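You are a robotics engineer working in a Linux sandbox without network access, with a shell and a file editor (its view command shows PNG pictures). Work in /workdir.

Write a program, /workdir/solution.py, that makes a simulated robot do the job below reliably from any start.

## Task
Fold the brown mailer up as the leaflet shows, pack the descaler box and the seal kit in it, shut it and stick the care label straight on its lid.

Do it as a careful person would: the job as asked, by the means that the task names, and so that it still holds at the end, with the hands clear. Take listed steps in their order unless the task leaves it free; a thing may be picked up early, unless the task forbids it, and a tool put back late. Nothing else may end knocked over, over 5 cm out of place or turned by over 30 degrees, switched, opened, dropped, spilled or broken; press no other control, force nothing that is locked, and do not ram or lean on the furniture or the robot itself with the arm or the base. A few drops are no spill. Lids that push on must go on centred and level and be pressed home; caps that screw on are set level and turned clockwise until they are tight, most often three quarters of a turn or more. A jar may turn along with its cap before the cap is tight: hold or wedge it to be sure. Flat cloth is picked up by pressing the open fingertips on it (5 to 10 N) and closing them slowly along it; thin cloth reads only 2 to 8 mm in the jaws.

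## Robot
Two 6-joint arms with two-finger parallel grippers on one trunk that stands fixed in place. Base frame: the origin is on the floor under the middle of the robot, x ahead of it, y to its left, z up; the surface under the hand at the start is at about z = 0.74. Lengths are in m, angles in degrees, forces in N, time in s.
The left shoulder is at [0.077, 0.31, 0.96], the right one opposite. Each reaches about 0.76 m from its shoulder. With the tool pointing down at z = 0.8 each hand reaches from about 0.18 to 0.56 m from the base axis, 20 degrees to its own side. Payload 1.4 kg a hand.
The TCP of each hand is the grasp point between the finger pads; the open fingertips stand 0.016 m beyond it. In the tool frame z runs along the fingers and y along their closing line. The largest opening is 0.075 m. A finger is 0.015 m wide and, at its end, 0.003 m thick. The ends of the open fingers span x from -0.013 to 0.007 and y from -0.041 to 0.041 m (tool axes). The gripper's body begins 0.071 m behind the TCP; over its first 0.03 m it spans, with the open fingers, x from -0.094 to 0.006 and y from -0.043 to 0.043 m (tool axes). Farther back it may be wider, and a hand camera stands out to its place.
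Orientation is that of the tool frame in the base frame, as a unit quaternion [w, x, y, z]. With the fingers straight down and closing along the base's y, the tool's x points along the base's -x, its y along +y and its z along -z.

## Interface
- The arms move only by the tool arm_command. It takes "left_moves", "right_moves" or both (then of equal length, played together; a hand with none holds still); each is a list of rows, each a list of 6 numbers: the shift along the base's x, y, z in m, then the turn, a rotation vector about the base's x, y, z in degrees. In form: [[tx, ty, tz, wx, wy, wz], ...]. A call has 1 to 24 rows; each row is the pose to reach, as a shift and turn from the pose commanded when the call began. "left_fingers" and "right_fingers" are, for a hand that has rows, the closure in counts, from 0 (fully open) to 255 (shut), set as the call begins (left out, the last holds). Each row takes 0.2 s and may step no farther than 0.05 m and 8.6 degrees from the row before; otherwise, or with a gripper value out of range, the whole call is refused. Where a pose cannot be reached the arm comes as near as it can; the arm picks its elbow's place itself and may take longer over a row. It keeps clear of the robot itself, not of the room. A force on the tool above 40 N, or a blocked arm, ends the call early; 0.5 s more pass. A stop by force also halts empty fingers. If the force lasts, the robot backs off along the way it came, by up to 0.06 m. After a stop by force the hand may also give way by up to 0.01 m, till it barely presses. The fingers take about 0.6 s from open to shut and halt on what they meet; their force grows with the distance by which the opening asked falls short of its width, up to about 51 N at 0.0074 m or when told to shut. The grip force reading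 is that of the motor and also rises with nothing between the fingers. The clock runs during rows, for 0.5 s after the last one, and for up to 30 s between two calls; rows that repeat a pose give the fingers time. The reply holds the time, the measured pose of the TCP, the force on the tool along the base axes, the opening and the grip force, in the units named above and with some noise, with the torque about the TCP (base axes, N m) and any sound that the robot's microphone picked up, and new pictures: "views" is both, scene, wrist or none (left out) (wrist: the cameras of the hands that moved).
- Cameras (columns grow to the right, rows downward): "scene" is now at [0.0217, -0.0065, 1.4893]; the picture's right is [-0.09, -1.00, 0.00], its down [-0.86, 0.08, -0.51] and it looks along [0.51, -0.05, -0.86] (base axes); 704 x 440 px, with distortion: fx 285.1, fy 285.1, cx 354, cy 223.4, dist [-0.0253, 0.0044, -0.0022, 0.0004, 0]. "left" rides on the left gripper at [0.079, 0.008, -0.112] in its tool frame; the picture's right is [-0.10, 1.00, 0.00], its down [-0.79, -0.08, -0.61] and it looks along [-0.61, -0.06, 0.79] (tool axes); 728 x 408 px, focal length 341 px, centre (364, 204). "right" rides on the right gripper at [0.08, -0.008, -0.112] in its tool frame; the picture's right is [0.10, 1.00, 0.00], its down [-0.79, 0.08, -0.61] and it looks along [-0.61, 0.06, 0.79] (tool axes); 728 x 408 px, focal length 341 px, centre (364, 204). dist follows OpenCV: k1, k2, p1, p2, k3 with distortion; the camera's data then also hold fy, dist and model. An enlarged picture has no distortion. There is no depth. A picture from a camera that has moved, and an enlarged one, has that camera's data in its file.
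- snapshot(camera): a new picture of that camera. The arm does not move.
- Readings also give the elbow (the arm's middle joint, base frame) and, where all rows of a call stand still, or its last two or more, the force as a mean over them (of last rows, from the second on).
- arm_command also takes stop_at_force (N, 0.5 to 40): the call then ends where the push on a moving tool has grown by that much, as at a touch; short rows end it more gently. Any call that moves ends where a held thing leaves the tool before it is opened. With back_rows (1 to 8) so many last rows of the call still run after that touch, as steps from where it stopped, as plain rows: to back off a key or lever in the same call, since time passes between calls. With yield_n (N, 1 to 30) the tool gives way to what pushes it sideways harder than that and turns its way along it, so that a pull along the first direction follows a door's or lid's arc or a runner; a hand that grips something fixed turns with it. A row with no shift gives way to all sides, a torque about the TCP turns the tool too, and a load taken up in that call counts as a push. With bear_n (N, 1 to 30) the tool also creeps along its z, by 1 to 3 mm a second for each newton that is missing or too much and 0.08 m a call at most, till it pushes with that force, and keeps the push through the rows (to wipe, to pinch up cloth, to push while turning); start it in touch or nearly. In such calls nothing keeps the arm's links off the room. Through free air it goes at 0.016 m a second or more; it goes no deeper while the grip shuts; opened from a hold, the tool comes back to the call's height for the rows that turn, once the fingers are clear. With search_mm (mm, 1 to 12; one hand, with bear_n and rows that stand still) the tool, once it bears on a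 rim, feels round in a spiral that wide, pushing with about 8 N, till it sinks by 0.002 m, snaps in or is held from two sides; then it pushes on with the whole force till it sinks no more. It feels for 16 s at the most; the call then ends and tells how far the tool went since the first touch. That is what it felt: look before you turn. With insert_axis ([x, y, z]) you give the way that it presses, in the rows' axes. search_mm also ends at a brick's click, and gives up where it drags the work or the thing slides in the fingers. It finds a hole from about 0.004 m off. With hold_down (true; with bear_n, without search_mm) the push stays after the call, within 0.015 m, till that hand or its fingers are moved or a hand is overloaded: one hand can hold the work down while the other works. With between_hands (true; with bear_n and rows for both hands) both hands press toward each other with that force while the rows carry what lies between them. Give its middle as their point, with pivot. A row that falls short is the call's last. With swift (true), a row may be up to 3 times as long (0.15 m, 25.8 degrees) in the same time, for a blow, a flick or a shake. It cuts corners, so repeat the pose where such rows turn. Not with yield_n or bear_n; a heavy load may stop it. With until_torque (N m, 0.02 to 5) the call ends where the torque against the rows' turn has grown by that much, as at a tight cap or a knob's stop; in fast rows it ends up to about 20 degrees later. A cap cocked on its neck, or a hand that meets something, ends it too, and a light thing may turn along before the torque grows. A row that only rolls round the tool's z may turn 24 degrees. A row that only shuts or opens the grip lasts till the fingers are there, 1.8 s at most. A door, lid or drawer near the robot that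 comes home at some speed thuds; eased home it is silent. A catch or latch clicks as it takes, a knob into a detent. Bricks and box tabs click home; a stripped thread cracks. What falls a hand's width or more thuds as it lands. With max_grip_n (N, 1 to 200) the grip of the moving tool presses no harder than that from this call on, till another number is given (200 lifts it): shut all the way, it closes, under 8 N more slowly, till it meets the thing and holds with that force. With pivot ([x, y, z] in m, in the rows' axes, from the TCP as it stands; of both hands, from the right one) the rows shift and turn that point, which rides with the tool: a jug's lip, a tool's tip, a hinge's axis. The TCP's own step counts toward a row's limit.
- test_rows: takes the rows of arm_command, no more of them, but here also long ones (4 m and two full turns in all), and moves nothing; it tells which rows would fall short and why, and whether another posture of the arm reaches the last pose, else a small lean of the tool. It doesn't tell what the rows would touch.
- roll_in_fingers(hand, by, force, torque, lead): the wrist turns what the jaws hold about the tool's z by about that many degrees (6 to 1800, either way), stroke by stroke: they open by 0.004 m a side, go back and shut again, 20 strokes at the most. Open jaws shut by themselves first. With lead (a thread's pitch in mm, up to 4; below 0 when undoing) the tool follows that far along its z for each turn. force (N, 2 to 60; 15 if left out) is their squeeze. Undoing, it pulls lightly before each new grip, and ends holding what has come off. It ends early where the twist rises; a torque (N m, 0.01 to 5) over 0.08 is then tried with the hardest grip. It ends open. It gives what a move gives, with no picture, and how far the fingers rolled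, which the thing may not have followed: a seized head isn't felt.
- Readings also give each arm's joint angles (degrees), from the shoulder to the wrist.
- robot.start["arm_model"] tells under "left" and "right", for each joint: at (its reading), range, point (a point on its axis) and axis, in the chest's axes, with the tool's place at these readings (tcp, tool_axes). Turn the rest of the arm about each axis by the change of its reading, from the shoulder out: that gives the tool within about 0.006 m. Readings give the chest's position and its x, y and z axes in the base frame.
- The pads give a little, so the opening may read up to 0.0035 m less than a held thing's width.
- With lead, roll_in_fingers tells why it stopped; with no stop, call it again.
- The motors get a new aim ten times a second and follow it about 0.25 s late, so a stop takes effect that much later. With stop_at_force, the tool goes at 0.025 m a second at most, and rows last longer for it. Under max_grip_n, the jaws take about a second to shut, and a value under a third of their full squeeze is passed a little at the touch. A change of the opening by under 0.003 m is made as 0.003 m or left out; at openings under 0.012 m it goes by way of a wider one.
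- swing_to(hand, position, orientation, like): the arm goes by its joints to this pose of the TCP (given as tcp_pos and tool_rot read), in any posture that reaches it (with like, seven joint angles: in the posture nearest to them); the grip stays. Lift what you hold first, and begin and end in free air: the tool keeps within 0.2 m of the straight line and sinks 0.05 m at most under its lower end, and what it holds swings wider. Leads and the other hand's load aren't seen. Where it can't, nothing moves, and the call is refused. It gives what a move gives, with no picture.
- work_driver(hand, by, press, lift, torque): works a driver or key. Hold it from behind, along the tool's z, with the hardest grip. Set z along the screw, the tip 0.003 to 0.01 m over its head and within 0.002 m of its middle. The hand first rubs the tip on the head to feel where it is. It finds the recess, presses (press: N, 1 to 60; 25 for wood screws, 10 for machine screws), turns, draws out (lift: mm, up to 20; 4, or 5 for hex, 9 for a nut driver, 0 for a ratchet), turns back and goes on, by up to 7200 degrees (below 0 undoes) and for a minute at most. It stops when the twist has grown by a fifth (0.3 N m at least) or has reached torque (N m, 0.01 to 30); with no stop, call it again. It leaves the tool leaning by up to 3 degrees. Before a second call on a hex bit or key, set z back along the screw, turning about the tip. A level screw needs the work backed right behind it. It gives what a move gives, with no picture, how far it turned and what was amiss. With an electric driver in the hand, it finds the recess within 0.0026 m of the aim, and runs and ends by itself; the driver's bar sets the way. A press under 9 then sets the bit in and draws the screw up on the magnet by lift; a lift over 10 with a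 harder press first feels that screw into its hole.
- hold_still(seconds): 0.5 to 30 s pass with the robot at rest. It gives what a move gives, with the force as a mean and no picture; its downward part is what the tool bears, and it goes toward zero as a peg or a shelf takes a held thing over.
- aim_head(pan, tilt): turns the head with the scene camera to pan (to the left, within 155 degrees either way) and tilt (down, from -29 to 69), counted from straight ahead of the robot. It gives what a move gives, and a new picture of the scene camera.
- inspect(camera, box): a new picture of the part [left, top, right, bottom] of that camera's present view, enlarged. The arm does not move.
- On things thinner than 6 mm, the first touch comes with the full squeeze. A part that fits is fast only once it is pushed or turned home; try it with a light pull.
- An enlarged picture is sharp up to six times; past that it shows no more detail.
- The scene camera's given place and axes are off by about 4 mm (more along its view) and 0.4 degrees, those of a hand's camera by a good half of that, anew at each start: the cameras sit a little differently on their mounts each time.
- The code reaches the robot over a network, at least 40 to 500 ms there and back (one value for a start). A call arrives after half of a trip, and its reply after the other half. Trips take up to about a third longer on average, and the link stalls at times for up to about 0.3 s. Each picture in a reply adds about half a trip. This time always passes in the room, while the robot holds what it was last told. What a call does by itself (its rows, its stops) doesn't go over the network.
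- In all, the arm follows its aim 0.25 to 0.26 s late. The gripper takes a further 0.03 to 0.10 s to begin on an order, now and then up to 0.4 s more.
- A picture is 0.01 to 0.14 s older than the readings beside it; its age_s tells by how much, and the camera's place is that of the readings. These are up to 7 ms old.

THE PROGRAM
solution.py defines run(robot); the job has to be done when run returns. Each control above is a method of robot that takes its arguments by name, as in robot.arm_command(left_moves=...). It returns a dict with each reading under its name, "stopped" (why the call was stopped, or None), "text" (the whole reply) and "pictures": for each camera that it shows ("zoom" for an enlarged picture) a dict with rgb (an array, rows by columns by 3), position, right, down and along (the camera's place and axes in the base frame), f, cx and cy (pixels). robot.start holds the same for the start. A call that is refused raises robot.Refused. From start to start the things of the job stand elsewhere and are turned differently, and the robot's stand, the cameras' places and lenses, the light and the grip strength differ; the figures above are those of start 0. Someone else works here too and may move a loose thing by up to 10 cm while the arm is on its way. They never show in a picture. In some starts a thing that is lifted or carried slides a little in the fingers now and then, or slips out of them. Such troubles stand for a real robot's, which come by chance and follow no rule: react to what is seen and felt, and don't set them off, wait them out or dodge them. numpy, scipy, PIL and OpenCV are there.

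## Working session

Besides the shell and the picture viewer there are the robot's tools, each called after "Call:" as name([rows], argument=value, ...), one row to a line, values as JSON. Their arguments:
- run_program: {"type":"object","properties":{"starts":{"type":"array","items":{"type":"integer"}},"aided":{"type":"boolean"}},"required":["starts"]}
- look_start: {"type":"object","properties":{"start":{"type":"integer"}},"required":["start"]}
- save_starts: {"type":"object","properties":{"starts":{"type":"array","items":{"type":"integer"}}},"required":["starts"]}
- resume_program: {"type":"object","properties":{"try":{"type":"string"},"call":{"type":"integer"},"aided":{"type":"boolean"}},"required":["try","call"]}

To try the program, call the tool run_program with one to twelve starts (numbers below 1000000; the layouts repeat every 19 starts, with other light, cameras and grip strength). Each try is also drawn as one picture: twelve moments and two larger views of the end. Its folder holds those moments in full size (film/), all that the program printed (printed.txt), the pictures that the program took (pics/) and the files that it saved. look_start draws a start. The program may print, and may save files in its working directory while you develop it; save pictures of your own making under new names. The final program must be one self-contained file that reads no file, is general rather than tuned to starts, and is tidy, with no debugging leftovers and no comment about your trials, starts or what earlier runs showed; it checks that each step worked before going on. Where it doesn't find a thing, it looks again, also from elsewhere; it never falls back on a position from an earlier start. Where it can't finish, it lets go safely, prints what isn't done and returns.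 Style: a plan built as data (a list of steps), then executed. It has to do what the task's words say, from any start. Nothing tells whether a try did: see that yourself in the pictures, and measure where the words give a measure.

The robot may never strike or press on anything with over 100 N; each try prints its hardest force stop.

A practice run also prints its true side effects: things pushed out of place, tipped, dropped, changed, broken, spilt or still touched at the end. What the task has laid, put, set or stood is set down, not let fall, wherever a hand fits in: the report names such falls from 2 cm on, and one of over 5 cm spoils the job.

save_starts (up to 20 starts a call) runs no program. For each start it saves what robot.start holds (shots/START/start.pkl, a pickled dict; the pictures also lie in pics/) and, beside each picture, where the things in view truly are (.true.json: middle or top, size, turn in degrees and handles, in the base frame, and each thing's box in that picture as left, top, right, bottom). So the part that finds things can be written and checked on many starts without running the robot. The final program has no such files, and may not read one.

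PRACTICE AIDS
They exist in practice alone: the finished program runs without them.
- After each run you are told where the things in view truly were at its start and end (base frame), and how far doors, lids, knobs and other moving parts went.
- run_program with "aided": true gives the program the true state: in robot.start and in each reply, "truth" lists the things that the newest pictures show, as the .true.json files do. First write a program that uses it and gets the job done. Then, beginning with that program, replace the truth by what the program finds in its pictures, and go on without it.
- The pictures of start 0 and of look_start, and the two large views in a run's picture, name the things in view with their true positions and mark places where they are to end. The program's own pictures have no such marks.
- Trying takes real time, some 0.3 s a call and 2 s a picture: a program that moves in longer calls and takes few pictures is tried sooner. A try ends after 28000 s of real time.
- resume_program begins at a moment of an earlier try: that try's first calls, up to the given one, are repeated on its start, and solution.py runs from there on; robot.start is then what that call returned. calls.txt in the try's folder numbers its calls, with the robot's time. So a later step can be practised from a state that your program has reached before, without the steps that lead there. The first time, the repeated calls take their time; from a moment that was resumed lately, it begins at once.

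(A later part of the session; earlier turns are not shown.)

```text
truly, parts that move: brown mailer left inner wall turns from 90 (shut) to 0 (open) degrees: -0 at the start, -0 to 105.8 on the way, 84.4 at the end; brown mailer right front ear turns from 90 (shut) to 0 (open) degrees: -0 at the start, -28.2 to 171.3 on the way, 89.9 at the end; brown mailer left wall top turns from 90 (shut) to 0 (open) degrees: -0 at the start, -0 to 98.5 on the way, 94.8 at the end; brown mailer right outer wall turns from 90 (shut) to 0 (open) degrees: -0 at the start, -0.5 to 90.5 on the way, 89.6 at the end; brown mailer front wall turns from 90 (shut) to 0 (open) degrees: 0 at the start, 0 to 153.6 on the way, 89.3 at the end; brown mailer right wall top turns from 90 (shut) to 0 (open) degrees: -0 at the start, -0 to 102.6 on the way, 94.8 at the end; brown mailer left outer wall turns from 90 (shut) to 0 (open) degrees: -0 at the start, -0.2 to 90.7 on the way, 89.6 at the end; brown mailer left front ear turns from 90 (shut) to 0 (open) degrees: -0 at the start, -28.2 to 169.4 on the way, 89.9 at the end
 -1.6 60 0.68

[35] take the hands awayMOVED
  #205 brown mailer [42.  0.  0.] near 135 in make room for folding the walls
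  #340 seal kit [ -8. -29.   0.] near 45 in pack the seal kit
  #427 brown mailer [ 0. 33.  0.] near 95 in stick the label on the lid
  #427 descaler box [ 9. 34.  0.] near 61 in stick the label on the lid
  #427 seal kit [-7. 32.  0.] near 68 in stick the label on the lid

============================================================================================================================================================================================================================================================================================================================================================================================================================================================================================================================================================================================================================================================================================================================================================================================================================================================================================================================================================================================================================================================================================================================================================================================================================================================================================================================================================================================================================================================================================================================================================================================================================================================================================================================================================================================================================================================================================================================================================================
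 DONE calls 475 real 1163 sim 1203.2 clicks 2 retries [] box [408. -51. -76.] seal [-28.   1.  11.] y89 t0 desc [33.  2. 11.] y92 t0 care [23.  5. 59.] y-1 t3 rwt=95 riw=84 llw=98 lwt=95 liw=84 rlw=98

start 416: the program ran to its end; ended at 1282 s after 488 calls; force stops 0; side effects: none; picture: runs/122_start416/film.png
truly, at the start (base frame, m): brown mailer middle [0.433, 0.087, 0.741], turned -122.0 degrees; descaler box middle [0.391, 0.391, 0.757], turned -149.0 degrees; brown mailer inside top [0.437, 0.085, 0.742], turned -122.0 degrees; seal kit middle [0.438, 0.321, 0.757], turned -144.0 degrees; care label middle [0.471, -0.325, 0.815], turned -95.0 degrees; brown mailer right inner wall middle [0.342, -0.059, 0.741], turned to -0.0 degrees (shut 90.0, open 0.0); brown mailer right wall top middle [0.359, -0.033, 0.741], turned to -0.0 degrees (shut 90.0, open 0.0); brown mailer left front ear middle [0.423, 0.209, 0.741], turned to -0.0 degrees (shut 90.0, open 0.0); brown mailer right front ear middle [0.319, 0.042, 0.741], turned to -0.0 degrees (shut 90.0, open 0.0); brown mailer front wall middle [0.37, 0.126, 0.741], turned to 0.0 degrees (shut 90.0, open 0.0); brown mailer right outer wall middle [0.375, -0.007, 0.741], turned to -0.0 degrees (shut 90.0, open 0.0); care set board middle [0.414, 0.356, 0.744], turned -146.0 degrees; brown mailer left outer wall middle [0.492, 0.18, 0.741], turned to -0.0 degrees (shut 90.0, open 0.0); brown mailer right back ear middle [0.444, -0.035, 0.741], turned to 0.0 degrees (shut 90.0, open 0.0); brown mailer left wall top middle [0.508, 0.207, 0.741], turned to -0.0 degrees (shut 90.0, open 0.0); brown mailer left inner wall middle [0.524, 0.233, 0.741], turned to -0.0 degrees (shut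 90.0, open 0.0)
truly, at the end (base frame, m): brown mailer middle [0.397, 0.001, 0.741], turned -79.0 degrees; seal kit middle [0.396, 0.028, 0.751], turned -168.0 degrees; care label middle [0.403, -0.017, 0.798], turned -82.0 degrees; care set board middle [0.414, 0.356, 0.744], turned -146.0 degrees; label feeder middle [0.53, -0.33, 0.777], turned -95.0 degrees; trim ring middle [0.581, 0.47, 0.758], turned -90.0 degrees; trim ring middle [0.581, 0.54, 0.758], turned -90.0 degrees; panel dial rack middle [0.621, 0.505, 0.749], turned -90.0 degrees; panel dial middle [0.629, 0.47, 0.756], turned -90.0 degrees; panel dial middle [0.629, 0.54, 0.756], turned -90.0 degrees; brown mailer left wall top middle [0.382, 0.078, 0.799], turned to 92.4 degrees (shut 90.0, open 0.0); brown mailer right front ear middle [0.386, -0.081, 0.768], turned to 89.9 degrees (shut 90.0, open 0.0); brown mailer right wall top middle [0.412, -0.077, 0.799], turned to 93.7 degrees (shut 90.0, open 0.0); display bezel middle [0.669, 0.505, 0.753], turned -90.0 degrees; brown mailer left outer wall middle [0.382, 0.08, 0.77], turned to 89.6 degrees (shut 90.0, open 0.0); brown mailer left front ear middle [0.356, 0.073, 0.768], turned to 89.8 degrees (shut 90.0, open 0.0)
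truly, parts that move: brown mailer right inner wall turns from 90 (shut) to 0 (open) degrees: -0 at the start, -0 to 108.9 on the way, 85.6 at the end; brown mailer right wall top turns from 90 (shut) to 0 (open) degrees: -0 at the start, -0 to 102.7 on the way, 93.7 at the end; brown mailer left front ear turns from 90 (shut) to 0 (open) degrees: -0 at the start, -28.4 to 169 on the way, 89.8 at the end; brown mailer right front ear turns from 90 (shut) to 0 (open) degrees: -0 at the start, -28.4 to 172 on the way, 89.9 at the end; brown mailer front wall turns from 90 (shut) to 0 (open) degrees: 0 at the start, 0 to 153.7 on the way, 89.3 at the end; brown mailer right outer wall turns from 90 (shut) to 0 (open) degrees: -0 at the start, -0.2 to 90.5 on the way, 89.6 at the end; brown mailer left outer wall turns from 90 (shut) to 0 (open) degrees: -0 at the start, -0.5 to 90.5 on the way, 89.6 at the end; brown mailer right back ear turns from 90 (shut) to 0 (open) degrees: 0 at the start, -27.5 to 167.2 on the way, 90 at the end
 -1.9 -79. ] e[ 0.7 -2.9 -0. ] s0.94 
  label [-0.4  1.9  0. ] -2.6 60 0.68

[35] take the hands awayMOVED
  #224 brown mailer [  5. -12.   0.] near 129 in make room for folding the walls
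  #440 brown mailer [ 24. -11.   0.] near 95 in stick the label on the lid
  #440 descaler box [ 31. -10.   0.] near 68 in stick the label on the lid
  #440 seal kit [ 17. -10.   0.] near 67 in stick the label on the lid

============================================================================================================================================================================================================================================================================================================================================================================================================================================================================================================================================================================================================================================================================================================================================================================================================================================================================================================================================================================================================================================================================================================================================================================================================================================================================================================================================================================================================================================================================================================================================================================================================================================================================================================================================================================================================================================================================================================================================================================
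 DONE calls 488 real 1201 sim 1281.9 clicks 2 retries [] box [397.   1. -79.] seal [-27.   4.  11.] y-89 t0 desc [29.  3. 11.] y-90 t0 care [19.  2. 58.] y-3 t3 rwt=94 rlw=98 riw=86 llw=98

start 417: the program ran to its end; ended at 1631 s after 633 calls; force stops 0; side effects: none; picture: runs/122_start417/film.png
truly, at the start (base frame, m): brown mailer middle [0.341, -0.009, 0.741], turned -100.0 degrees; descaler box middle [0.336, 0.233, 0.759], turned 49.0 degrees; brown mailer inside top [0.345, -0.009, 0.742], turned -100.0 degrees; seal kit middle [0.27, 0.285, 0.758], turned 54.0 degrees; care label middle [0.313, -0.463, 0.815], turned -55.0 degrees; brown mailer right outer wall middle [0.321, -0.117, 0.741], turned to -0.0 degrees (shut 90.0, open 0.0); brown mailer left front ear middle [0.287, 0.101, 0.741], turned to 0.0 degrees (shut 90.0, open 0.0); brown mailer right wall top middle [0.316, -0.148, 0.741], turned to 0.0 degrees (shut 90.0, open 0.0); brown mailer left wall top middle [0.366, 0.13, 0.741], turned to -0.1 degrees (shut 90.0, open 0.0); brown mailer right front ear middle [0.251, -0.092, 0.741], turned to -0.0 degrees (shut 90.0, open 0.0); brown mailer left outer wall middle [0.361, 0.1, 0.741], turned to -0.0 degrees (shut 90.0, open 0.0); brown mailer left inner wall middle [0.372, 0.16, 0.741], turned to -0.0 degrees (shut 90.0, open 0.0); brown mailer right inner wall middle [0.31, -0.178, 0.741], turned to 0.0 degrees (shut 90.0, open 0.0); brown mailer right back ear middle [0.395, -0.118, 0.741], turned to -0.0 degrees (shut 90.0, open 0.0); brown mailer front wall middle [0.268, 0.005, 0.741], turned to 0.1 degrees (shut 90.0, open 0.0); care set board middle [0.303, 0.259, 0.745], turned 52.0 degrees
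truly, at the end (base frame, m): brown mailer middle [0.418, -0.047, 0.741], turned -77.0 degrees; seal kit middle [0.415, -0.02, 0.751], turned 15.0 degrees; care label middle [0.423, -0.066, 0.798], turned -77.0 degrees; label feeder middle [0.362, -0.428, 0.777], turned -55.0 degrees; care set board middle [0.279, 0.276, 0.744], turned 52.0 degrees; trim ring middle [0.481, 0.44, 0.758], turned -90.0 degrees; trim ring middle [0.481, 0.37, 0.758], turned -90.0 degrees; panel dial middle [0.529, 0.44, 0.756], turned -90.0 degrees; panel dial rack middle [0.521, 0.405, 0.749], turned -90.0 degrees; panel dial middle [0.529, 0.37, 0.756], turned -90.0 degrees; display bezel middle [0.569, 0.405, 0.753], turned -90.0 degrees; brown mailer right front ear middle [0.41, -0.129, 0.768], turned to 89.9 degrees (shut 90.0, open 0.0); fascia middle [0.641, 0.5, 0.76], turned -90.0 degrees; brown mailer right wall top middle [0.436, -0.124, 0.799], turned to 94.5 degrees (shut 90.0, open 0.0); brown mailer right outer wall middle [0.436, -0.126, 0.77], turned to 89.6 degrees (shut 90.0, open 0.0); brown mailer right inner wall middle [0.435, -0.121, 0.77], turned to 84.8 degrees (shut 90.0, open 0.0)
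truly, parts that move: brown mailer right outer wall turns from 90 (shut) to 0 (open) degrees: -0 at the start, -0.3 to 90.5 on the way, 89.6 at the end; brown mailer left front ear turns from 90 (shut) to 0 (open) degrees: 0 at the start, -28.8 to 172 on the way, 89.9 at the end; brown mailer right wall top turns from 90 (shut) to 0 (open) degrees: 0 at the start, 0 to 102.9 on the way, 94.5 at the end; brown mailer left wall top turns from 90 (shut) to 0 (open) degrees: -0.1 at the start, -0.1 to 98.3 on the way, 95.1 at the end; brown mailer right front ear turns from 90 (shut) to 0 (open) degrees: -0 at the start, -28.8 to 171 on the way, 89.9 at the end; brown mailer left outer wall turns from 90 (shut) to 0 (open) degrees: -0 at the start, -0.4 to 90.6 on the way, 89.6 at the end; brown mailer left inner wall turns from 90 (shut) to 0 (open) degrees: -0 at the start, -0 to 106.8 on the way, 84.2 at the end; brown mailer right inner wall turns from 90 (shut) to 0 (open) degrees: 0 at the start, 0 to 107 on the way, 84.8 at the end
  -1.] near 137 in clear the board out of the way
  #49 care set board [-24.  17.  -1.] near 97 in clear the board out of the way
  #585 brown mailer [26.  1.  0.] near 94 in stick the label on the lid
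  #585 descaler box [33.  2.  0.] near 65 in stick the label on the lid
  #585 seal kit [19.  1.  0.] near 68 in stick the label on the lid

============================================================================================================================================================================================================================================================================================================================================================================================================================================================================================================================================================================================================================================================================================================================================================================================================================================================================================================================================================================================================================================================================================================================================================================================================================================================================================================================================================================================================================================================================================================================================================================================================================================================================================================================================================================================================================================================================================================================================================================
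 DONE calls 633 real 1400 sim 1630.9 clicks 2 retries ['202 pry up the front wall', '258 pry up the front wall'] box [418. -47. -77.] seal [-27.   3.  11.] y92 t0 desc [29.  1. 11.] y89 t0 care [20.  1. 58.] y0 t3 llw=98 lwt=95 liw=84 rwt=94 riw=85 rlw=98

start 437: the program ran to its end; ended at 1097 s after 372 calls; force stops 0; side effects: cs box is still touched; picture: runs/122_start437/film.png
truly, at the start (base frame, m): brown mailer middle [0.326, -0.061, 0.741], turned -56.0 degrees; descaler box middle [0.409, 0.203, 0.757], turned -75.0 degrees; brown mailer inside top [0.329, -0.058, 0.742], turned -56.0 degrees; seal kit middle [0.489, 0.228, 0.757], turned -70.0 degrees; care label middle [0.295, -0.404, 0.815], turned -91.0 degrees; brown mailer left back ear middle [0.331, 0.062, 0.741], turned to 0.0 degrees (shut 90.0, open 0.0); brown mailer left lid wing middle [0.397, 0.101, 0.741], turned to 0.0 degrees (shut 90.0, open 0.0); brown mailer left wall top middle [0.247, 0.056, 0.741], turned to -0.0 degrees (shut 90.0, open 0.0); brown mailer left inner wall middle [0.229, 0.082, 0.741], turned to -0.0 degrees (shut 90.0, open 0.0); brown mailer right front ear middle [0.32, -0.183, 0.741], turned to -0.0 degrees (shut 90.0, open 0.0); brown mailer front wall middle [0.264, -0.102, 0.741], turned to 0.0 degrees (shut 90.0, open 0.0); brown mailer left outer wall middle [0.264, 0.03, 0.741], turned to -0.0 degrees (shut 90.0, open 0.0); brown mailer right outer wall middle [0.387, -0.152, 0.741], turned to -0.0 degrees (shut 90.0, open 0.0); brown mailer right wall top middle [0.405, -0.178, 0.741], turned to -0.0 degrees (shut 90.0, open 0.0); brown mailer back wall middle [0.388, -0.019, 0.741], turned to -0.0 degrees (shut 90.0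, open 0.0); care set board middle [0.449, 0.216, 0.744], turned -73.0 degrees
truly, at the end (base frame, m): brown mailer middle [0.377, -0.065, 0.741], turned -90.0 degrees; descaler box middle [0.4, 0.233, 0.757], turned -76.0 degrees; brown mailer inside top [0.381, -0.065, 0.742], turned -90.0 degrees; seal kit middle [0.48, 0.257, 0.757], turned -71.0 degrees; care label middle [0.295, -0.404, 0.815], turned -91.0 degrees; brown mailer left outer wall middle [0.377, 0.045, 0.741], turned to 0.0 degrees (shut 90.0, open 0.0); brown mailer left back ear middle [0.45, 0.033, 0.741], turned to 0.4 degrees (shut 90.0, open 0.0); brown mailer back wall middle [0.452, -0.066, 0.741], turned to 0.1 degrees (shut 90.0, open 0.0); brown mailer left wall top middle [0.377, 0.076, 0.741], turned to 8.3 degrees (shut 90.0, open 0.0); brown mailer left front ear middle [0.304, 0.033, 0.742], turned to 0.4 degrees (shut 90.0, open 0.0); brown mailer front wall middle [0.302, -0.065, 0.742], turned to 1.4 degrees (shut 90.0, open 0.0); brown mailer left inner wall middle [0.378, 0.106, 0.747], turned to 2.6 degrees (shut 90.0, open 0.0); brown mailer right inner wall middle [0.376, -0.236, 0.749], turned to 6.5 degrees (shut 90.0, open 0.0); brown mailer left lid wing middle [0.527, 0.028, 0.741], turned to 0.0 degrees (shut 90.0, open 0.0); brown mailer right wall top middle [0.376, -0.206, 0.742], turned to 6.6 degrees (shut 90.0, open 0.0); brown mailer lid middle [0.526, -0.066, 0.741], turned to -0.2 degrees (shut 90.0, open 0.0)
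truly, parts that move: brown mailer left back ear turns from 90 (shut) to 0 (open) degrees: 0 at the start, 0 to 0.4 on the way, 0.4 at the end; brown mailer left lid wing turns from 90 (shut) to 0 (open) degrees: 0 at the start, 0 to 0.1 on the way, 0 at the end; brown mailer left wall top turns from 90 (shut) to 0 (open) degrees: -0 at the start, -0 to 25.2 on the way, 8.3 at the end; brown mailer left inner wall turns from 90 (shut) to 0 (open) degrees: -0 at the start, -0 to 16.2 on the way, 2.6 at the end; brown mailer right front ear turns from 90 (shut) to 0 (open) degrees: -0 at the start, -0 to -0 on the way, 0 at the end; brown mailer front wall turns from 90 (shut) to 0 (open) degrees: 0 at the start, 0 to 2.1 on the way, 1.4 at the end; brown mailer left outer wall turns from 90 (shut) to 0 (open) degrees: -0 at the start, -0 to 1.6 on the way, 0 at the end; brown mailer right outer wall turns from 90 (shut) to 0 (open) degrees: -0 at the start, -0 to 1.2 on the way, 0.6 at the end
.  0.] near 73 in clear the board out of the way
  #50 seal kit [-9. 29.  0.] near 78 in clear the board out of the way
  #50 care set board [-9. 30.  0.] near 66 in clear the board out of the way
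  #318 brown mailer [-8.  3.  0.] near 133 in pry up the front wall

============================================================================================================================================================================================================================================================================================================================================================================================================================================================================================================================================================================================================================================================================================================================================================================================================================================================================================================================================================================================================================================================================================================================================================================================================================================================================================================================================================================================================================================================================================================================================================================================================================================================================================================================================================================================================================================================================================================================================================================
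 TROUBLE in [9] pry up the front wall: the front wall does not stay where it was folded calls 372 real 1027 sim 1095.9 clicks 0 retries ['238 pry up the front wall', '305 pry up the front wall'] box [377. -65. -90.] seal [-322.  103.   17.] y19 t0 desc [-298.   23.   17.] y14 t0 care [339. -82.  75.] y-1 t0 lwt=8 liw=3 rwt=7 riw=6

start 515: the program ran to its end; ended at 968 s after 329 calls; force stops 0; side effects: cs box is still touched; picture: runs/122_start515/film.png
truly, at the start (base frame, m): brown mailer middle [0.33, -0.107, 0.741], turned -94.0 degrees; descaler box middle [0.275, 0.246, 0.757], turned -111.0 degrees; brown mailer inside top [0.334, -0.107, 0.742], turned -94.0 degrees; seal kit middle [0.355, 0.22, 0.757], turned -106.0 degrees; care label middle [0.321, -0.427, 0.815], turned -99.0 degrees; brown mailer left inner wall middle [0.342, 0.065, 0.741], turned to -0.0 degrees (shut 90.0, open 0.0); brown mailer left wall top middle [0.34, 0.034, 0.741], turned to -0.0 degrees (shut 90.0, open 0.0); brown mailer left outer wall middle [0.338, 0.003, 0.741], turned to -0.0 degrees (shut 90.0, open 0.0); brown mailer left front ear middle [0.264, -0.004, 0.741], turned to -0.0 degrees (shut 90.0, open 0.0); care set board middle [0.315, 0.233, 0.744], turned -108.0 degrees; brown mailer right outer wall middle [0.323, -0.217, 0.741], turned to -0.0 degrees (shut 90.0, open 0.0); brown mailer right wall top middle [0.32, -0.248, 0.741], turned to -0.0 degrees (shut 90.0, open 0.0); brown mailer left back ear middle [0.41, -0.014, 0.741], turned to 0.0 degrees (shut 90.0, open 0.0); brown mailer right inner wall middle [0.318, -0.278, 0.741], turned to -0.0 degrees (shut 90.0, open 0.0); brown mailer right back ear middle [0.396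, -0.21, 0.741], turned to 0.0 degrees (shut 90.0, open 0.0); brown mailer right front ear middle [0.25, -0.2, 0.741], turned to -0.0 degrees (shut 90.0, open 0.0)
truly, at the end (base frame, m): brown mailer middle [0.4, -0.088, 0.741], turned -84.0 degrees; descaler box middle [0.275, 0.246, 0.757], turned -111.0 degrees; brown mailer inside top [0.404, -0.088, 0.742], turned -84.0 degrees; seal kit middle [0.355, 0.22, 0.757], turned -106.0 degrees; care label middle [0.321, -0.427, 0.815], turned -99.0 degrees; brown mailer left outer wall middle [0.388, 0.021, 0.741], turned to 0.1 degrees (shut 90.0, open 0.0); brown mailer left back ear middle [0.462, 0.017, 0.741], turned to 0.3 degrees (shut 90.0, open 0.0); brown mailer back wall middle [0.474, -0.08, 0.741], turned to 0.2 degrees (shut 90.0, open 0.0); brown mailer left wall top middle [0.385, 0.052, 0.741], turned to 6.9 degrees (shut 90.0, open 0.0); brown mailer left front ear middle [0.316, 0.002, 0.741], turned to 0.0 degrees (shut 90.0, open 0.0); brown mailer front wall middle [0.325, -0.096, 0.742], turned to 1.0 degrees (shut 90.0, open 0.0); brown mailer left inner wall middle [0.382, 0.082, 0.749], turned to 7.3 degrees (shut 90.0, open 0.0); brown mailer right inner wall middle [0.418, -0.258, 0.749], turned to 10.4 degrees (shut 90.0, open 0.0); brown mailer left lid wing middle [0.538, 0.021, 0.741], turned to 0.0 degrees (shut 90.0, open 0.0); brown mailer right wall top middle [0.414, -0.229, 0.742], turned to 3.0 degrees (shut 90.0, open 0.0); brown mailer lid middle [0.548, -0.072, 0.741], turned to -0.2 degrees (shut 90.0, open 0.0)
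truly, parts that move: brown mailer left inner wall turns from 90 (shut) to 0 (open) degrees: -0 at the start, -0 to 22.5 on the way, 7.3 at the end; brown mailer left wall top turns from 90 (shut) to 0 (open) degrees: -0 at the start, -0 to 22 on the way, 6.9 at the end; brown mailer left outer wall turns from 90 (shut) to 0 (open) degrees: -0 at the start, -0 to 0.7 on the way, 0.1 at the end; brown mailer left front ear turns from 90 (shut) to 0 (open) degrees: -0 at the start, -0 to 0.1 on the way, 0 at the end; brown mailer right outer wall turns from 90 (shut) to 0 (open) degrees: -0 at the start, -0 to 0.7 on the way, 0.5 at the end; brown mailer right wall top turns from 90 (shut) to 0 (open) degrees: -0 at the start, -0 to 17 on the way, 3 at the end; brown mailer left back ear turns from 90 (shut) to 0 (open) degrees: 0 at the start, 0 to 0.3 on the way, 0.3 at the end; brown mailer right inner wall turns from 90 (shut) to 0 (open) degrees: -0 at the start, -0 to 30.6 on the way, 10.4 at the end
4  0.3] s0.97 
  #305 [390.5 -89.4 -87.7] e[-1.5 -3.4  0.3] s0.95 
  #317 [394.  -90.7 -85.9] e[-2.  -3.7  0.1] s0.98 fw=2/0
  #329 [398.  -91.8 -83.9] e[-2.  -3.8  0.1] s0.98 fw=3/1
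MOVED
  #275 brown mailer [-13.   2.   0.] near 134 in pry up the front wall

============================================================================================================================================================================================================================================================================================================================================================================================================================================================================================================================================================================================================================================================================================================================================================================================================================================================================================================================================================================================================================================================================================================================================================================================================================================================================================================================================================================================================================================================================================================================================================================================================================================================================================================================================================================================================================================================================================================================================================================
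 TROUBLE in [9] pry up the front wall: the front wall does not stay where it was folded calls 329 real 953 sim 967.7 clicks 0 retries ['195 pry up the front wall', '262 pry up the front wall'] box [400. -88. -84.] seal [-311.  -13.   17.] y-22 t0 desc [-345.  -89.   17.] y-27 t0 care [ 329. -114.   75.] y-15 t0 rwt=3 riw=10 lwt=7 liw=7

start 448: the program ran to its end; ended at 1484 s after 611 calls; force stops 2, the hardest at 42 N; side effects: none; picture: runs/122_start448/film.png
truly, at the start (base frame, m): brown mailer middle [0.279, 0.106, 0.741], turned -106.0 degrees; descaler box middle [0.337, 0.342, 0.758], turned -89.0 degrees; brown mailer inside top [0.283, 0.105, 0.742], turned -106.0 degrees; seal kit middle [0.421, 0.347, 0.758], turned -84.0 degrees; care label middle [0.308, -0.315, 0.815], turned -71.0 degrees; brown mailer right outer wall middle [0.249, 0.001, 0.741], turned to -0.0 degrees (shut 90.0, open 0.0); brown mailer right wall top middle [0.241, -0.03, 0.741], turned to -0.0 degrees (shut 90.0, open 0.0); brown mailer right back ear middle [0.323, -0.008, 0.741], turned to -0.0 degrees (shut 90.0, open 0.0); brown mailer right inner wall middle [0.232, -0.059, 0.741], turned to -0.0 degrees (shut 90.0, open 0.0); brown mailer right front ear middle [0.182, 0.032, 0.741], turned to 0.0 degrees (shut 90.0, open 0.0); brown mailer left inner wall middle [0.326, 0.272, 0.741], turned to -0.0 degrees (shut 90.0, open 0.0); brown mailer back wall middle [0.352, 0.086, 0.741], turned to -0.0 degrees (shut 90.0, open 0.0); brown mailer left wall top middle [0.318, 0.242, 0.741], turned to -0.1 degrees (shut 90.0, open 0.0); brown mailer right lid wing middle [0.397, -0.025, 0.741], turned to -0.0 degrees (shut 90.0, open 0.0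); brown mailer left front ear middle [0.236, 0.221, 0.741], turned to -0.0 degrees (shut 90.0, open 0.0); brown mailer left outer wall middle [0.309, 0.212, 0.741], turned to 0.0 degrees (shut 90.0, open 0.0)
truly, at the end (base frame, m): brown mailer middle [0.412, 0.037, 0.741], turned -83.0 degrees; seal kit middle [0.412, 0.062, 0.751], turned -170.0 degrees; care label middle [0.411, 0.021, 0.798], turned -82.0 degrees; care set board middle [0.379, 0.371, 0.744], turned -87.0 degrees; label feeder middle [0.365, -0.296, 0.777], turned -71.0 degrees; trim ring middle [0.481, 0.52, 0.758], turned -90.0 degrees; trim ring middle [0.481, 0.59, 0.758], turned -90.0 degrees; panel dial middle [0.529, 0.52, 0.756], turned -90.0 degrees; panel dial rack middle [0.521, 0.555, 0.749], turned -90.0 degrees; panel dial middle [0.529, 0.59, 0.756], turned -90.0 degrees; display bezel middle [0.569, 0.555, 0.753], turned -90.0 degrees; brown mailer left wall top middle [0.402, 0.115, 0.799], turned to 95.0 degrees (shut 90.0, open 0.0); brown mailer left front ear middle [0.376, 0.112, 0.768], turned to 89.4 degrees (shut 90.0, open 0.0); brown mailer left outer wall middle [0.402, 0.117, 0.77], turned to 89.6 degrees (shut 90.0, open 0.0); brown mailer left inner wall middle [0.402, 0.112, 0.77], turned to 84.3 degrees (shut 90.0, open 0.0); brown mailer left lid wing middle [0.404, 0.106, 0.776], turned to 97.9 degrees (shut 90.0, open 0.0)
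truly, parts that move: brown mailer right outer wall turns from 90 (shut) to 0 (open) degrees: -0 at the start, -0.4 to 90.5 on the way, 89.6 at the end; brown mailer right wall top turns from 90 (shut) to 0 (open) degrees: -0 at the start, -0 to 102.7 on the way, 95.1 at the end; brown mailer right back ear turns from 90 (shut) to 0 (open) degrees: -0 at the start, -7.8 to 171.3 on the way, 90 at the end; brown mailer right inner wall turns from 90 (shut) to 0 (open) degrees: -0 at the start, -0 to 111.6 on the way, 84.2 at the end; brown mailer right front ear turns from 90 (shut) to 0 (open) degrees: 0 at the start, -28.3 to 163.7 on the way, 89.5 at the end; brown mailer left inner wall turns from 90 (shut) to 0 (open) degrees: -0 at the start, -0.1 to 108.8 on the way, 84.3 at the end; brown mailer back wall turns from 90 (shut) to 0 (open) degrees: -0 at the start, -0.1 to 144.6 on the way, 91.1 at the end; brown mailer left wall top turns from 90 (shut) to 0 (open) degrees: -0.1 at the start, -0.5 to 95.7 on the way, 95 at the end
aler box [-33.   4.   0.] near 62 in turn the left lid wing forward
  #462 seal kit [-23.   4.   0.] near 71 in turn the left lid wing forward
  #563 brown mailer [ 29. -20.   0.] near 93 in stick the label on the lid
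  #563 descaler box [ 39. -18.   0.] near 61 in stick the label on the lid
  #563 seal kit [ 22. -19.   0.] near 70 in stick the label on the lid

============================================================================================================================================================================================================================================================================================================================================================================================================================================================================================================================================================================================================================================================================================================================================================================================================================================================================================================================================================================================================================================================================================================================================================================================================================================================================================================================================================================================================================================================================================================================================================================================================================================================================================================================================================================================================================================================================================================================================================================
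 DONE calls 611 real 1353 sim 1483.8 clicks 2 retries ['323 fold in the left front ear'] box [412.  37. -83.] seal [-25.   3.  11.] y-87 t0 desc [35.  5. 11.] y-91 t0 care [16. -3. 58.] y1 t3 llw=98 lwt=95 liw=84 rlw=95 rwt=95 riw=84

start 419: the program ran to its end; ended at 1289 s after 469 calls; force stops 0; side effects: none; picture: runs/122_start419/film.png
truly, at the start (base frame, m): brown mailer middle [0.408, -0.038, 0.741], turned -104.0 degrees; descaler box middle [0.562, 0.267, 0.757], turned 16.0 degrees; brown mailer inside top [0.412, -0.039, 0.742], turned -104.0 degrees; seal kit middle [0.535, 0.347, 0.757], turned 21.0 degrees; care label middle [0.431, -0.333, 0.815], turned -98.0 degrees; brown mailer right front ear middle [0.314, -0.116, 0.741], turned to -0.0 degrees (shut 90.0, open 0.0); brown mailer right outer wall middle [0.382, -0.145, 0.741], turned to -0.0 degrees (shut 90.0, open 0.0); brown mailer front wall middle [0.336, -0.021, 0.741], turned to 0.0 degrees (shut 90.0, open 0.0); brown mailer right wall top middle [0.375, -0.176, 0.741], turned to -0.0 degrees (shut 90.0, open 0.0); brown mailer right inner wall middle [0.368, -0.205, 0.741], turned to -0.0 degrees (shut 90.0, open 0.0); brown mailer right back ear middle [0.456, -0.151, 0.741], turned to 0.0 degrees (shut 90.0, open 0.0); brown mailer back wall middle [0.481, -0.056, 0.741], turned to -0.0 degrees (shut 90.0, open 0.0); brown mailer left front ear middle [0.36, 0.074, 0.741], turned to -0.0 degrees (shut 90.0, open 0.0); brown mailer left outer wall middle [0.434, 0.069, 0.741], turned to -0.0 degrees (shut 90.0, open 0.0); brown mailer left wall top middle [0.442, 0.099, 0.741], turned to -0.0 degrees (shut 90.0, open 0.0); brown mailer left inner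 wall middle [0.449, 0.129, 0.741], turned to -0.0 degrees (shut 90.0, open 0.0)
truly, at the end (base frame, m): brown mailer middle [0.402, -0.003, 0.741], turned -80.0 degrees; seal kit middle [0.4, 0.025, 0.751], turned 10.0 degrees; care label middle [0.407, -0.023, 0.798], turned -80.0 degrees; label feeder middle [0.491, -0.342, 0.777], turned -98.0 degrees; trim ring middle [0.581, 0.47, 0.758], turned -90.0 degrees; trim ring middle [0.581, 0.54, 0.758], turned -90.0 degrees; care set board middle [0.548, 0.307, 0.744], turned 19.0 degrees; panel dial rack middle [0.621, 0.505, 0.749], turned -90.0 degrees; panel dial middle [0.629, 0.47, 0.756], turned -90.0 degrees; panel dial middle [0.629, 0.54, 0.756], turned -90.0 degrees; brown mailer right front ear middle [0.391, -0.085, 0.768], turned to 89.9 degrees (shut 90.0, open 0.0); brown mailer right wall top middle [0.417, -0.08, 0.799], turned to 94.6 degrees (shut 90.0, open 0.0); brown mailer left wall top middle [0.388, 0.075, 0.799], turned to 92.5 degrees (shut 90.0, open 0.0); display bezel middle [0.669, 0.505, 0.753], turned -90.0 degrees; brown mailer right outer wall middle [0.417, -0.082, 0.77], turned to 89.6 degrees (shut 90.0, open 0.0); brown mailer left outer wall middle [0.388, 0.077, 0.77], turned to 89.6 degrees (shut 90.0, open 0.0)
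truly, parts that move: brown mailer right front ear turns from 90 (shut) to 0 (open) degrees: -0 at the start, -27.5 to 171.9 on the way, 89.9 at the end; brown mailer right outer wall turns from 90 (shut) to 0 (open) degrees: -0 at the start, -0.2 to 90.5 on the way, 89.6 at the end; brown mailer front wall turns from 90 (shut) to 0 (open) degrees: 0 at the start, 0 to 153.1 on the way, 89.3 at the end; brown mailer right wall top turns from 90 (shut) to 0 (open) degrees: -0 at the start, -0 to 103.4 on the way, 94.6 at the end; brown mailer right inner wall turns from 90 (shut) to 0 (open) degrees: -0 at the start, -0 to 106.2 on the way, 84.7 at the end; brown mailer right back ear turns from 90 (shut) to 0 (open) degrees: 0 at the start, -11 to 162.5 on the way, 89.9 at the end; brown mailer back wall turns from 90 (shut) to 0 (open) degrees: -0 at the start, -0 to 146.1 on the way, 91.1 at the end; brown mailer left front ear turns from 90 (shut) to 0 (open) degrees: -0 at the start, -27.5 to 169.3 on the way, 89.9 at the end
#466 [403.6  -5.3 -79.7] e[ 1.6 -2.3  0.3] s0.91 
  label [ 2.2 -0.1  0. ] -0.2 60 0.68

[35] take the hands awayMOVED
  #205 brown mailer [  7. -15.   0.] near 129 in make room for folding the walls
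  #421 brown mailer [32.  3.  0.] near 95 in stick the label on the lid
  #421 descaler box [42.  4.  0.] near 66 in stick the label on the lid
  #421 seal kit [23.  3.  0.] near 66 in stick the label on the lid

============================================================================================================================================================================================================================================================================================================================================================================================================================================================================================================================================================================================================================================================================================================================================================================================================================================================================================================================================================================================================================================================================================================================================================================================================================================================================================================================================================================================================================================================================================================================================================================================================================================================================================================================================================================================================================================================================================================================================================================
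 DONE calls 469 real 1164 sim 1288.8 clicks 2 retries [] box [402.  -3. -80.] seal [-28.   3.  11.] y90 t0 desc [33.  2. 11.] y91 t0 care [21.  1. 58.] y0 t3 rwt=95 riw=85 rlw=98 llw=98

start 427: the program ran to its end; ended at 1279 s after 503 calls; force stops 0; side effects: none; picture: runs/122_start427/film.png
truly, at the start (base frame, m): brown mailer middle [0.472, -0.019, 0.741], turned 130.0 degrees; descaler box middle [0.483, 0.251, 0.757], turned 53.0 degrees; brown mailer inside top [0.469, -0.022, 0.742], turned 130.0 degrees; seal kit middle [0.414, 0.298, 0.757], turned 58.0 degrees; care label middle [0.521, -0.323, 0.815], turned -98.0 degrees; brown mailer lid middle [0.358, -0.115, 0.741], turned to -0.0 degrees (shut 90.0, open 0.0); brown mailer right lid wing middle [0.298, -0.044, 0.741], turned to 0.0 degrees (shut 90.0, open 0.0); brown mailer right inner wall middle [0.361, 0.112, 0.741], turned to -0.0 degrees (shut 90.0, open 0.0); brown mailer tuck flap middle [0.304, -0.161, 0.741], turned to -0.0 degrees (shut 90.0, open 0.0); brown mailer right wall top middle [0.381, 0.089, 0.741], turned to -0.0 degrees (shut 90.0, open 0.0); brown mailer back wall middle [0.415, -0.068, 0.741], turned to -0.0 degrees (shut 90.0, open 0.0); brown mailer right back ear middle [0.353, 0.009, 0.741], turned to 0.0 degrees (shut 90.0, open 0.0); brown mailer right outer wall middle [0.401, 0.065, 0.741], turned to -0.0 degrees (shut 90.0, open 0.0); brown mailer right front ear middle [0.465, 0.103, 0.741], turned to -0.0 degrees (shut 90.0, open 0.0); care set board middle [0.449, 0.274, 0.744], turned 56.0 degrees; brown mailer left lid wing middle [0.419, -0.187, 0.741], turned to 0.0 degrees (shut 90.0, open 0.0)
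truly, at the end (base frame, m): brown mailer middle [0.398, -0.019, 0.741], turned -87.0 degrees; seal kit middle [0.399, 0.008, 0.751], turned 3.0 degrees; care label middle [0.4, -0.037, 0.798], turned -88.0 degrees; care set board middle [0.449, 0.274, 0.744], turned 56.0 degrees; trim ring middle [0.581, 0.49, 0.758], turned -90.0 degrees; trim ring middle [0.581, 0.42, 0.758], turned -90.0 degrees; label feeder middle [0.58, -0.331, 0.777], turned -98.0 degrees; panel dial rack middle [0.621, 0.455, 0.749], turned -90.0 degrees; panel dial middle [0.629, 0.49, 0.756], turned -90.0 degrees; panel dial middle [0.629, 0.42, 0.756], turned -90.0 degrees; brown mailer right wall top middle [0.402, -0.098, 0.799], turned to 94.6 degrees (shut 90.0, open 0.0); brown mailer right front ear middle [0.376, -0.099, 0.768], turned to 89.7 degrees (shut 90.0, open 0.0); brown mailer right outer wall middle [0.402, -0.1, 0.77], turned to 89.6 degrees (shut 90.0, open 0.0); display bezel middle [0.669, 0.455, 0.753], turned -90.0 degrees; brown mailer right inner wall middle [0.402, -0.095, 0.77], turned to 84.7 degrees (shut 90.0, open 0.0); brown mailer right lid wing middle [0.402, -0.088, 0.776], turned to 98.0 degrees (shut 90.0, open 0.0)
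truly, parts that move: brown mailer lid turns from 90 (shut) to 0 (open) degrees: -0 at the start, -8.9 to 91.5 on the way, 91.5 at the end; brown mailer right lid wing turns from 90 (shut) to 0 (open) degrees: 0 at the start, -37.4 to 172 on the way, 98 at the end; brown mailer right inner wall turns from 90 (shut) to 0 (open) degrees: -0 at the start, -0 to 107.7 on the way, 84.7 at the end; brown mailer tuck flap turns from 90 (shut) to 0 (open) degrees: -0 at the start, -3.7 to 114.2 on the way, 88.1 at the end; brown mailer right wall top turns from 90 (shut) to 0 (open) degrees: -0 at the start, -0 to 102.8 on the way, 94.6 at the end; brown mailer back wall turns from 90 (shut) to 0 (open) degrees: -0 at the start, -0.1 to 148.5 on the way, 91.1 at the end; brown mailer right back ear turns from 90 (shut) to 0 (open) degrees: 0 at the start, -16.6 to 166.2 on the way, 89.4 at the end; brown mailer right outer wall turns from 90 (shut) to 0 (open) degrees: -0 at the start, -0.1 to 90.5 on the way, 89.6 at the end
-0.2] s0.97 tf=114/88 llw=91/98
  label [-1.1  1.1  0. ] -0.9 60 1.0

[34] press the label on  #492 [393.7 -11.7 -87.3] e[-4.3  7.3 -0.3] s0.95 tf=114/88 llw=90/98
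  label [-1.   1.1  0. ] -0.9 60 1.0
  #500 [393.6 -11.7 -87.3] e[-4.4  7.3 -0.3] s0.93 tf=114/88 llw=81/98
  label [-1.1  0.   0. ] -0.9 60 0.68

[35] take the hands awayMOVED
  #474 care label [-5. -1. 62.] near 41 in stick the label on the lid

============================================================================================================================================================================================================================================================================================================================================================================================================================================================================================================================================================================================================================================================================================================================================================================================================================================================================================================================================================================================================================================================================================================================================================================================================================================================================================================================================================================================================================================================================================================================================================================================================================================================================================================================================================================================================================================================================================================================================================================
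 DONE calls 503 real 1175 sim 1278.8 clicks 2 retries [] box [398. -19. -87.] seal [-27.   2.  11.] y90 t0 desc [31.  1. 11.] y90 t0 care [18.  1. 58.] y-1 t3 rlw=98 rwt=95 riw=85 llw=98

start 422: the program ran to its end; ended at 1197 s after 471 calls; force stops 0; side effects: none; picture: runs/122_start422/film.png
truly, at the start (base frame, m): brown mailer middle [0.384, -0.026, 0.741], turned -110.0 degrees; descaler box middle [0.403, 0.204, 0.759], turned -22.0 degrees; brown mailer inside top [0.387, -0.027, 0.742], turned -110.0 degrees; seal kit middle [0.431, 0.283, 0.758], turned -17.0 degrees; care label middle [0.494, -0.383, 0.815], turned -126.0 degrees; brown mailer left front ear middle [0.348, 0.091, 0.741], turned to 0.0 degrees (shut 90.0, open 0.0); brown mailer left outer wall middle [0.421, 0.078, 0.741], turned to 0.0 degrees (shut 90.0, open 0.0); brown mailer front wall middle [0.313, -0.001, 0.741], turned to 0.1 degrees (shut 90.0, open 0.0); brown mailer left wall top middle [0.431, 0.107, 0.741], turned to -0.1 degrees (shut 90.0, open 0.0); brown mailer left inner wall middle [0.441, 0.136, 0.741], turned to -0.0 degrees (shut 90.0, open 0.0); care set board middle [0.417, 0.243, 0.745], turned -20.0 degrees; brown mailer right wall top middle [0.336, -0.159, 0.741], turned to 0.0 degrees (shut 90.0, open 0.0); brown mailer right outer wall middle [0.346, -0.129, 0.741], turned to -0.0 degrees (shut 90.0, open 0.0); brown mailer right front ear middle [0.282, -0.094, 0.741], turned to -0.0 degrees (shut 90.0, open 0.0); brown mailer right inner wall middle [0.326, -0.188, 0.741], turned to 0.0 degrees (shut 90.0, open 0.0); brown mailer left back ear middle [0.486, 0.042, 0.741], turned to 0.0 degrees (shut 90.0, open 0.0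)
truly, at the end (base frame, m): brown mailer middle [0.413, -0.043, 0.741], turned -72.0 degrees; seal kit middle [0.407, -0.014, 0.751], turned 18.0 degrees; care label middle [0.43, -0.065, 0.799], turned -72.0 degrees; label feeder middle [0.542, -0.419, 0.777], turned -126.0 degrees; care set board middle [0.426, 0.269, 0.744], turned -20.0 degrees; trim ring middle [0.581, 0.44, 0.758], turned -90.0 degrees; trim ring middle [0.581, 0.37, 0.758], turned -90.0 degrees; panel dial middle [0.629, 0.44, 0.756], turned -90.0 degrees; panel dial rack middle [0.621, 0.405, 0.749], turned -90.0 degrees; brown mailer right front ear middle [0.413, -0.126, 0.768], turned to 89.9 degrees (shut 90.0, open 0.0); brown mailer right wall top middle [0.438, -0.118, 0.799], turned to 93.3 degrees (shut 90.0, open 0.0); panel dial middle [0.629, 0.37, 0.756], turned -90.0 degrees; brown mailer right outer wall middle [0.439, -0.12, 0.77], turned to 89.6 degrees (shut 90.0, open 0.0); brown mailer right inner wall middle [0.437, -0.115, 0.77], turned to 86.0 degrees (shut 90.0, open 0.0); brown mailer right lid wing middle [0.436, -0.109, 0.776], turned to 97.7 degrees (shut 90.0, open 0.0); display bezel middle [0.669, 0.405, 0.753], turned -90.0 degrees
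truly, parts that move: brown mailer left front ear turns from 90 (shut) to 0 (open) degrees: 0 at the start, -29.7 to 164.4 on the way, 89.7 at the end; brown mailer left outer wall turns from 90 (shut) to 0 (open) degrees: 0 at the start, -0.4 to 90.6 on the way, 89.6 at the end; brown mailer front wall turns from 90 (shut) to 0 (open) degrees: 0.1 at the start, 0 to 153.9 on the way, 89.3 at the end; brown mailer left wall top turns from 90 (shut) to 0 (open) degrees: -0.1 at the start, -0.1 to 98.4 on the way, 87.6 at the end; brown mailer left inner wall turns from 90 (shut) to 0 (open) degrees: -0 at the start, -0 to 110.1 on the way, 91.6 at the end; brown mailer right wall top turns from 90 (shut) to 0 (open) degrees: 0 at the start, 0 to 103.5 on the way, 93.3 at the end; brown mailer right outer wall turns from 90 (shut) to 0 (open) degrees: -0 at the start, -0.1 to 90.5 on the way, 89.6 at the end; brown mailer right front ear turns from 90 (shut) to 0 (open) degrees: -0 at the start, -29.7 to 170 on the way, 89.9 at the end
x [ 9. 25. -2.] near 45 in clear the board out of the way
  #49 seal kit [10. 24. -1.] near 128 in clear the board out of the way
  #49 care set board [ 9. 26. -1.] near 88 in clear the board out of the way
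  #423 brown mailer [50. 16.  0.] near 97 in stick the label on the lid
  #423 descaler box [64. 20.  0.] near 67 in stick the label on the lid
  #423 seal kit [35. 17.  0.] near 71 in stick the label on the lid

============================================================================================================================================================================================================================================================================================================================================================================================================================================================================================================================================================================================================================================================================================================================================================================================================================================================================================================================================================================================================================================================================================================================================================================================================================================================================================================================================================================================================================================================================================================================================================================================================================================================================================================================================================================================================================================================================================================================================================================
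 DONE calls 471 real 1148 sim 1196.9 clicks 2 retries [] box [413. -43. -72.] seal [-29.   3.  11.] y90 t0 desc [31.  4. 11.] y90 t0 care [26.  9. 59.] y0 t3 riw=86 rlw=98 llw=98
```

```bash
cd /workdir
diff <(sed -n '/^class Flap/,/^def lift_over/p' runs/118_start400/solution.py) <(sed -n '/^class Flap/,/^def lift_over/p' src/e_moves.py); sed -n '/^class Flap/,/^def lift_over/p' src/e_moves.py | head -70
```

```text
1c1
< class Flap(namedtuple("Flap", "hinge outward length yaw lean")):
---
> class Flap(namedtuple("Flap", "hinge outward length yaw lean bite")):
19c19,25
<         """Bends the flap up with a pad on its edge, in three ever deeper bites, so that it stays off the table."""
---
>         """Bends the flap up with a pad on its edge, in ever deeper bites, so that it stays off the table."""
>         def bite(push):
>             return [pad(0, 0, 4.5, -3), pad(0, 0, max(push, 6), -3), pad(0, 0, push)]
> 
>         def rise(push):
>             return bite(push) + [arc(angle, np.interp(angle, (4, 11), (push, 4.5))) for angle in (2, 4, 6, 8, 11, 14, 18, 22, 26, 30, 35, 40, 45)]
> 
21,22d26
<         bite = [pad(0, 0, 4.5, -3), pad(0, 0, 6, -3), pad(0, 0, 4.5)]
<         rise = [arc(angle) for angle in (2, 4, 6, 8, 11, 14, 18, 22, 26, 30, 35, 40, 45)]
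23a28
>         nibble = bite(4.5) + [pad(0, 2.5, 4.5)] * 2 + [pad(1, 2.5)] + landing
26,27c31,32
<                 move(side, bite + [pad(0, 2.5, 4.5)] * 2 + [pad(1, 2.5)] + landing, step=2),
<                 move(side, bite + rise[:9], step=8),
---
>                 move(side, nibble * 2, step=3),
>                 move(side, rise(self.bite)[:-4], step=8),
29c34
<                 move(side, bite + rise, step=8, wait=2),
---
>                 move(side, rise(self.bite), step=8, wait=2),
47,49c52,54
< SIDE_FLAP = Flap(vec(141, -15, 0), X, 58.6, 0, 0)
< FRONT_FLAP = Flap(vec(50, -46, 0), -Y, 57.8, 90, 0)
< WING_FLAP = Flap(vec(72.8, 158, 0), X, 49.7, 0, 15)
---
> SIDE_FLAP = Flap(vec(141, -15, 0), X, 58.6, 0, 0, 6)
> FRONT_FLAP = Flap(vec(50, -46, 0), -Y, 57.8, 90, 0, 7)
> WING_FLAP = Flap(vec(72.8, 158, 0), X, 49.7, 0, 15, 4.5)
class Flap(namedtuple("Flap", "hinge outward length yaw lean bite")):
    """A flap that lies on the table and is raised by its free edge."""

    def way(self, out, up, tilt=3, push_out=0, push_up=0, jaws=0):
        along_u, along_v, _ = self.outward
        tool = aim(self.yaw, tilt * along_u + self.lean * abs(along_v), tilt * along_v - self.lean * abs(along_u))
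        return Way(self.hinge + out * self.outward + up * Z, tool, push_out * self.outward + push_up * Z,
                   (0, np.sign(tool[:, 1] @ self.outward) * jaws / 2))

    def pad(self, beyond, up, push_in=0, push_up=0):
        """The outer pad of the open hand, this far beyond the free edge."""
        return self.way(self.length + beyond, up, 3, -push_in, push_up, OPEN)

    def pad_on_arc(self, angle, push=4.5, beyond=0):
        return self.pad(self.length * (cos(angle) - 1) + beyond, self.length * sin(angle),
                        push * cos(angle), -push * sin(angle) / 2)

    def pry(self, side):
        """Bends the flap up with a pad on its edge, in ever deeper bites, so that it stays off the table."""
        def bite(push):
            return [pad(0, 0, 4.5, -3), pad(0, 0, max(push, 6), -3), pad(0, 0, push)]

        def rise(push):
            return bite(push) + [arc(angle, np.interp(angle, (4, 11), (push, 4.5))) for angle in (2, 4, 6, 8, 11, 14, 18, 22, 26, 30, 35, 40, 45)]

        pad, arc = self.pad, self.pad_on_arc
        landing = [pad(7, 2.5), pad(7, 0, 0, -3)]
        nibble = bite(4.5) + [pad(0, 2.5, 4.5)] * 2 + [pad(1, 2.5)] + landing
        return [move(side, [pad(12, 80), pad(10, 15)], OPEN),
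                move(side, [pad(8, 8)] + landing, step=5),
                move(side, nibble * 2, step=3),
                move(side, rise(self.bite)[:-4], step=8),
                move(side, [arc(20, 2), arc(14, 1), arc(8, 0, 1), arc(5, 0, 5)] + landing, step=3),
                move(side, rise(self.bite), step=8, wait=2),
                move(side, [arc(36, 1.5), arc(28, 1), arc(20, 0), arc(12, 0, 2), arc(8, 0, 10)], step=3),
                move(side, [80])]

    def slip_under(self, side, z=4, depth=2, push=1):
        """Brings the closed fingers under the free edge."""
        return [move(side, [self.way(self.length + 10, 80, 14)], 0),
                move(side, [self.way(self.length + 10, z + 8, 14)]),
                move(side, [self.way(self.length + 8, z, 16), self.way(self.length - depth, z, 22, -push)], step=4)]

    def behind(self, angle, tilt=22, push_in=0, push=.7, depth=9):
        """The closed fingers behind the flap when it stands at this angle."""
        slope = max(angle, 100 - tilt)
        height = HALF_CARD + self.length * sin(angle) - depth * sin(slope) - 2 * cos(slope) * (angle > 90)
        return self.way(self.length * cos(angle) - depth * cos(slope) + 2.5 * sin(slope), max(1, height), tilt,
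                        -push * sin(angle) - push_in * cos(angle), push * cos(angle) - push_in * sin(angle))


SIDE_FLAP = Flap(vec(141, -15, 0), X, 58.6, 0, 0, 6)
FRONT_FLAP = Flap(vec(50, -46, 0), -Y, 57.8, 90, 0, 7)
WING_FLAP = Flap(vec(72.8, 158, 0), X, 49.7, 0, 15, 4.5)


def pry_side(side):
    return SIDE_FLAP.pry(side) + [move(side, [resting()])]


def pry_wing(side):
    return WING_FLAP.pry(side) + [move(side, [resting()])]


def pry_front(side):
    return [move(side, [resting(90)])] + FRONT_FLAP.pry(side) + [move(side, [resting(90), resting()])]


def lift_overhanging_front(side):
```

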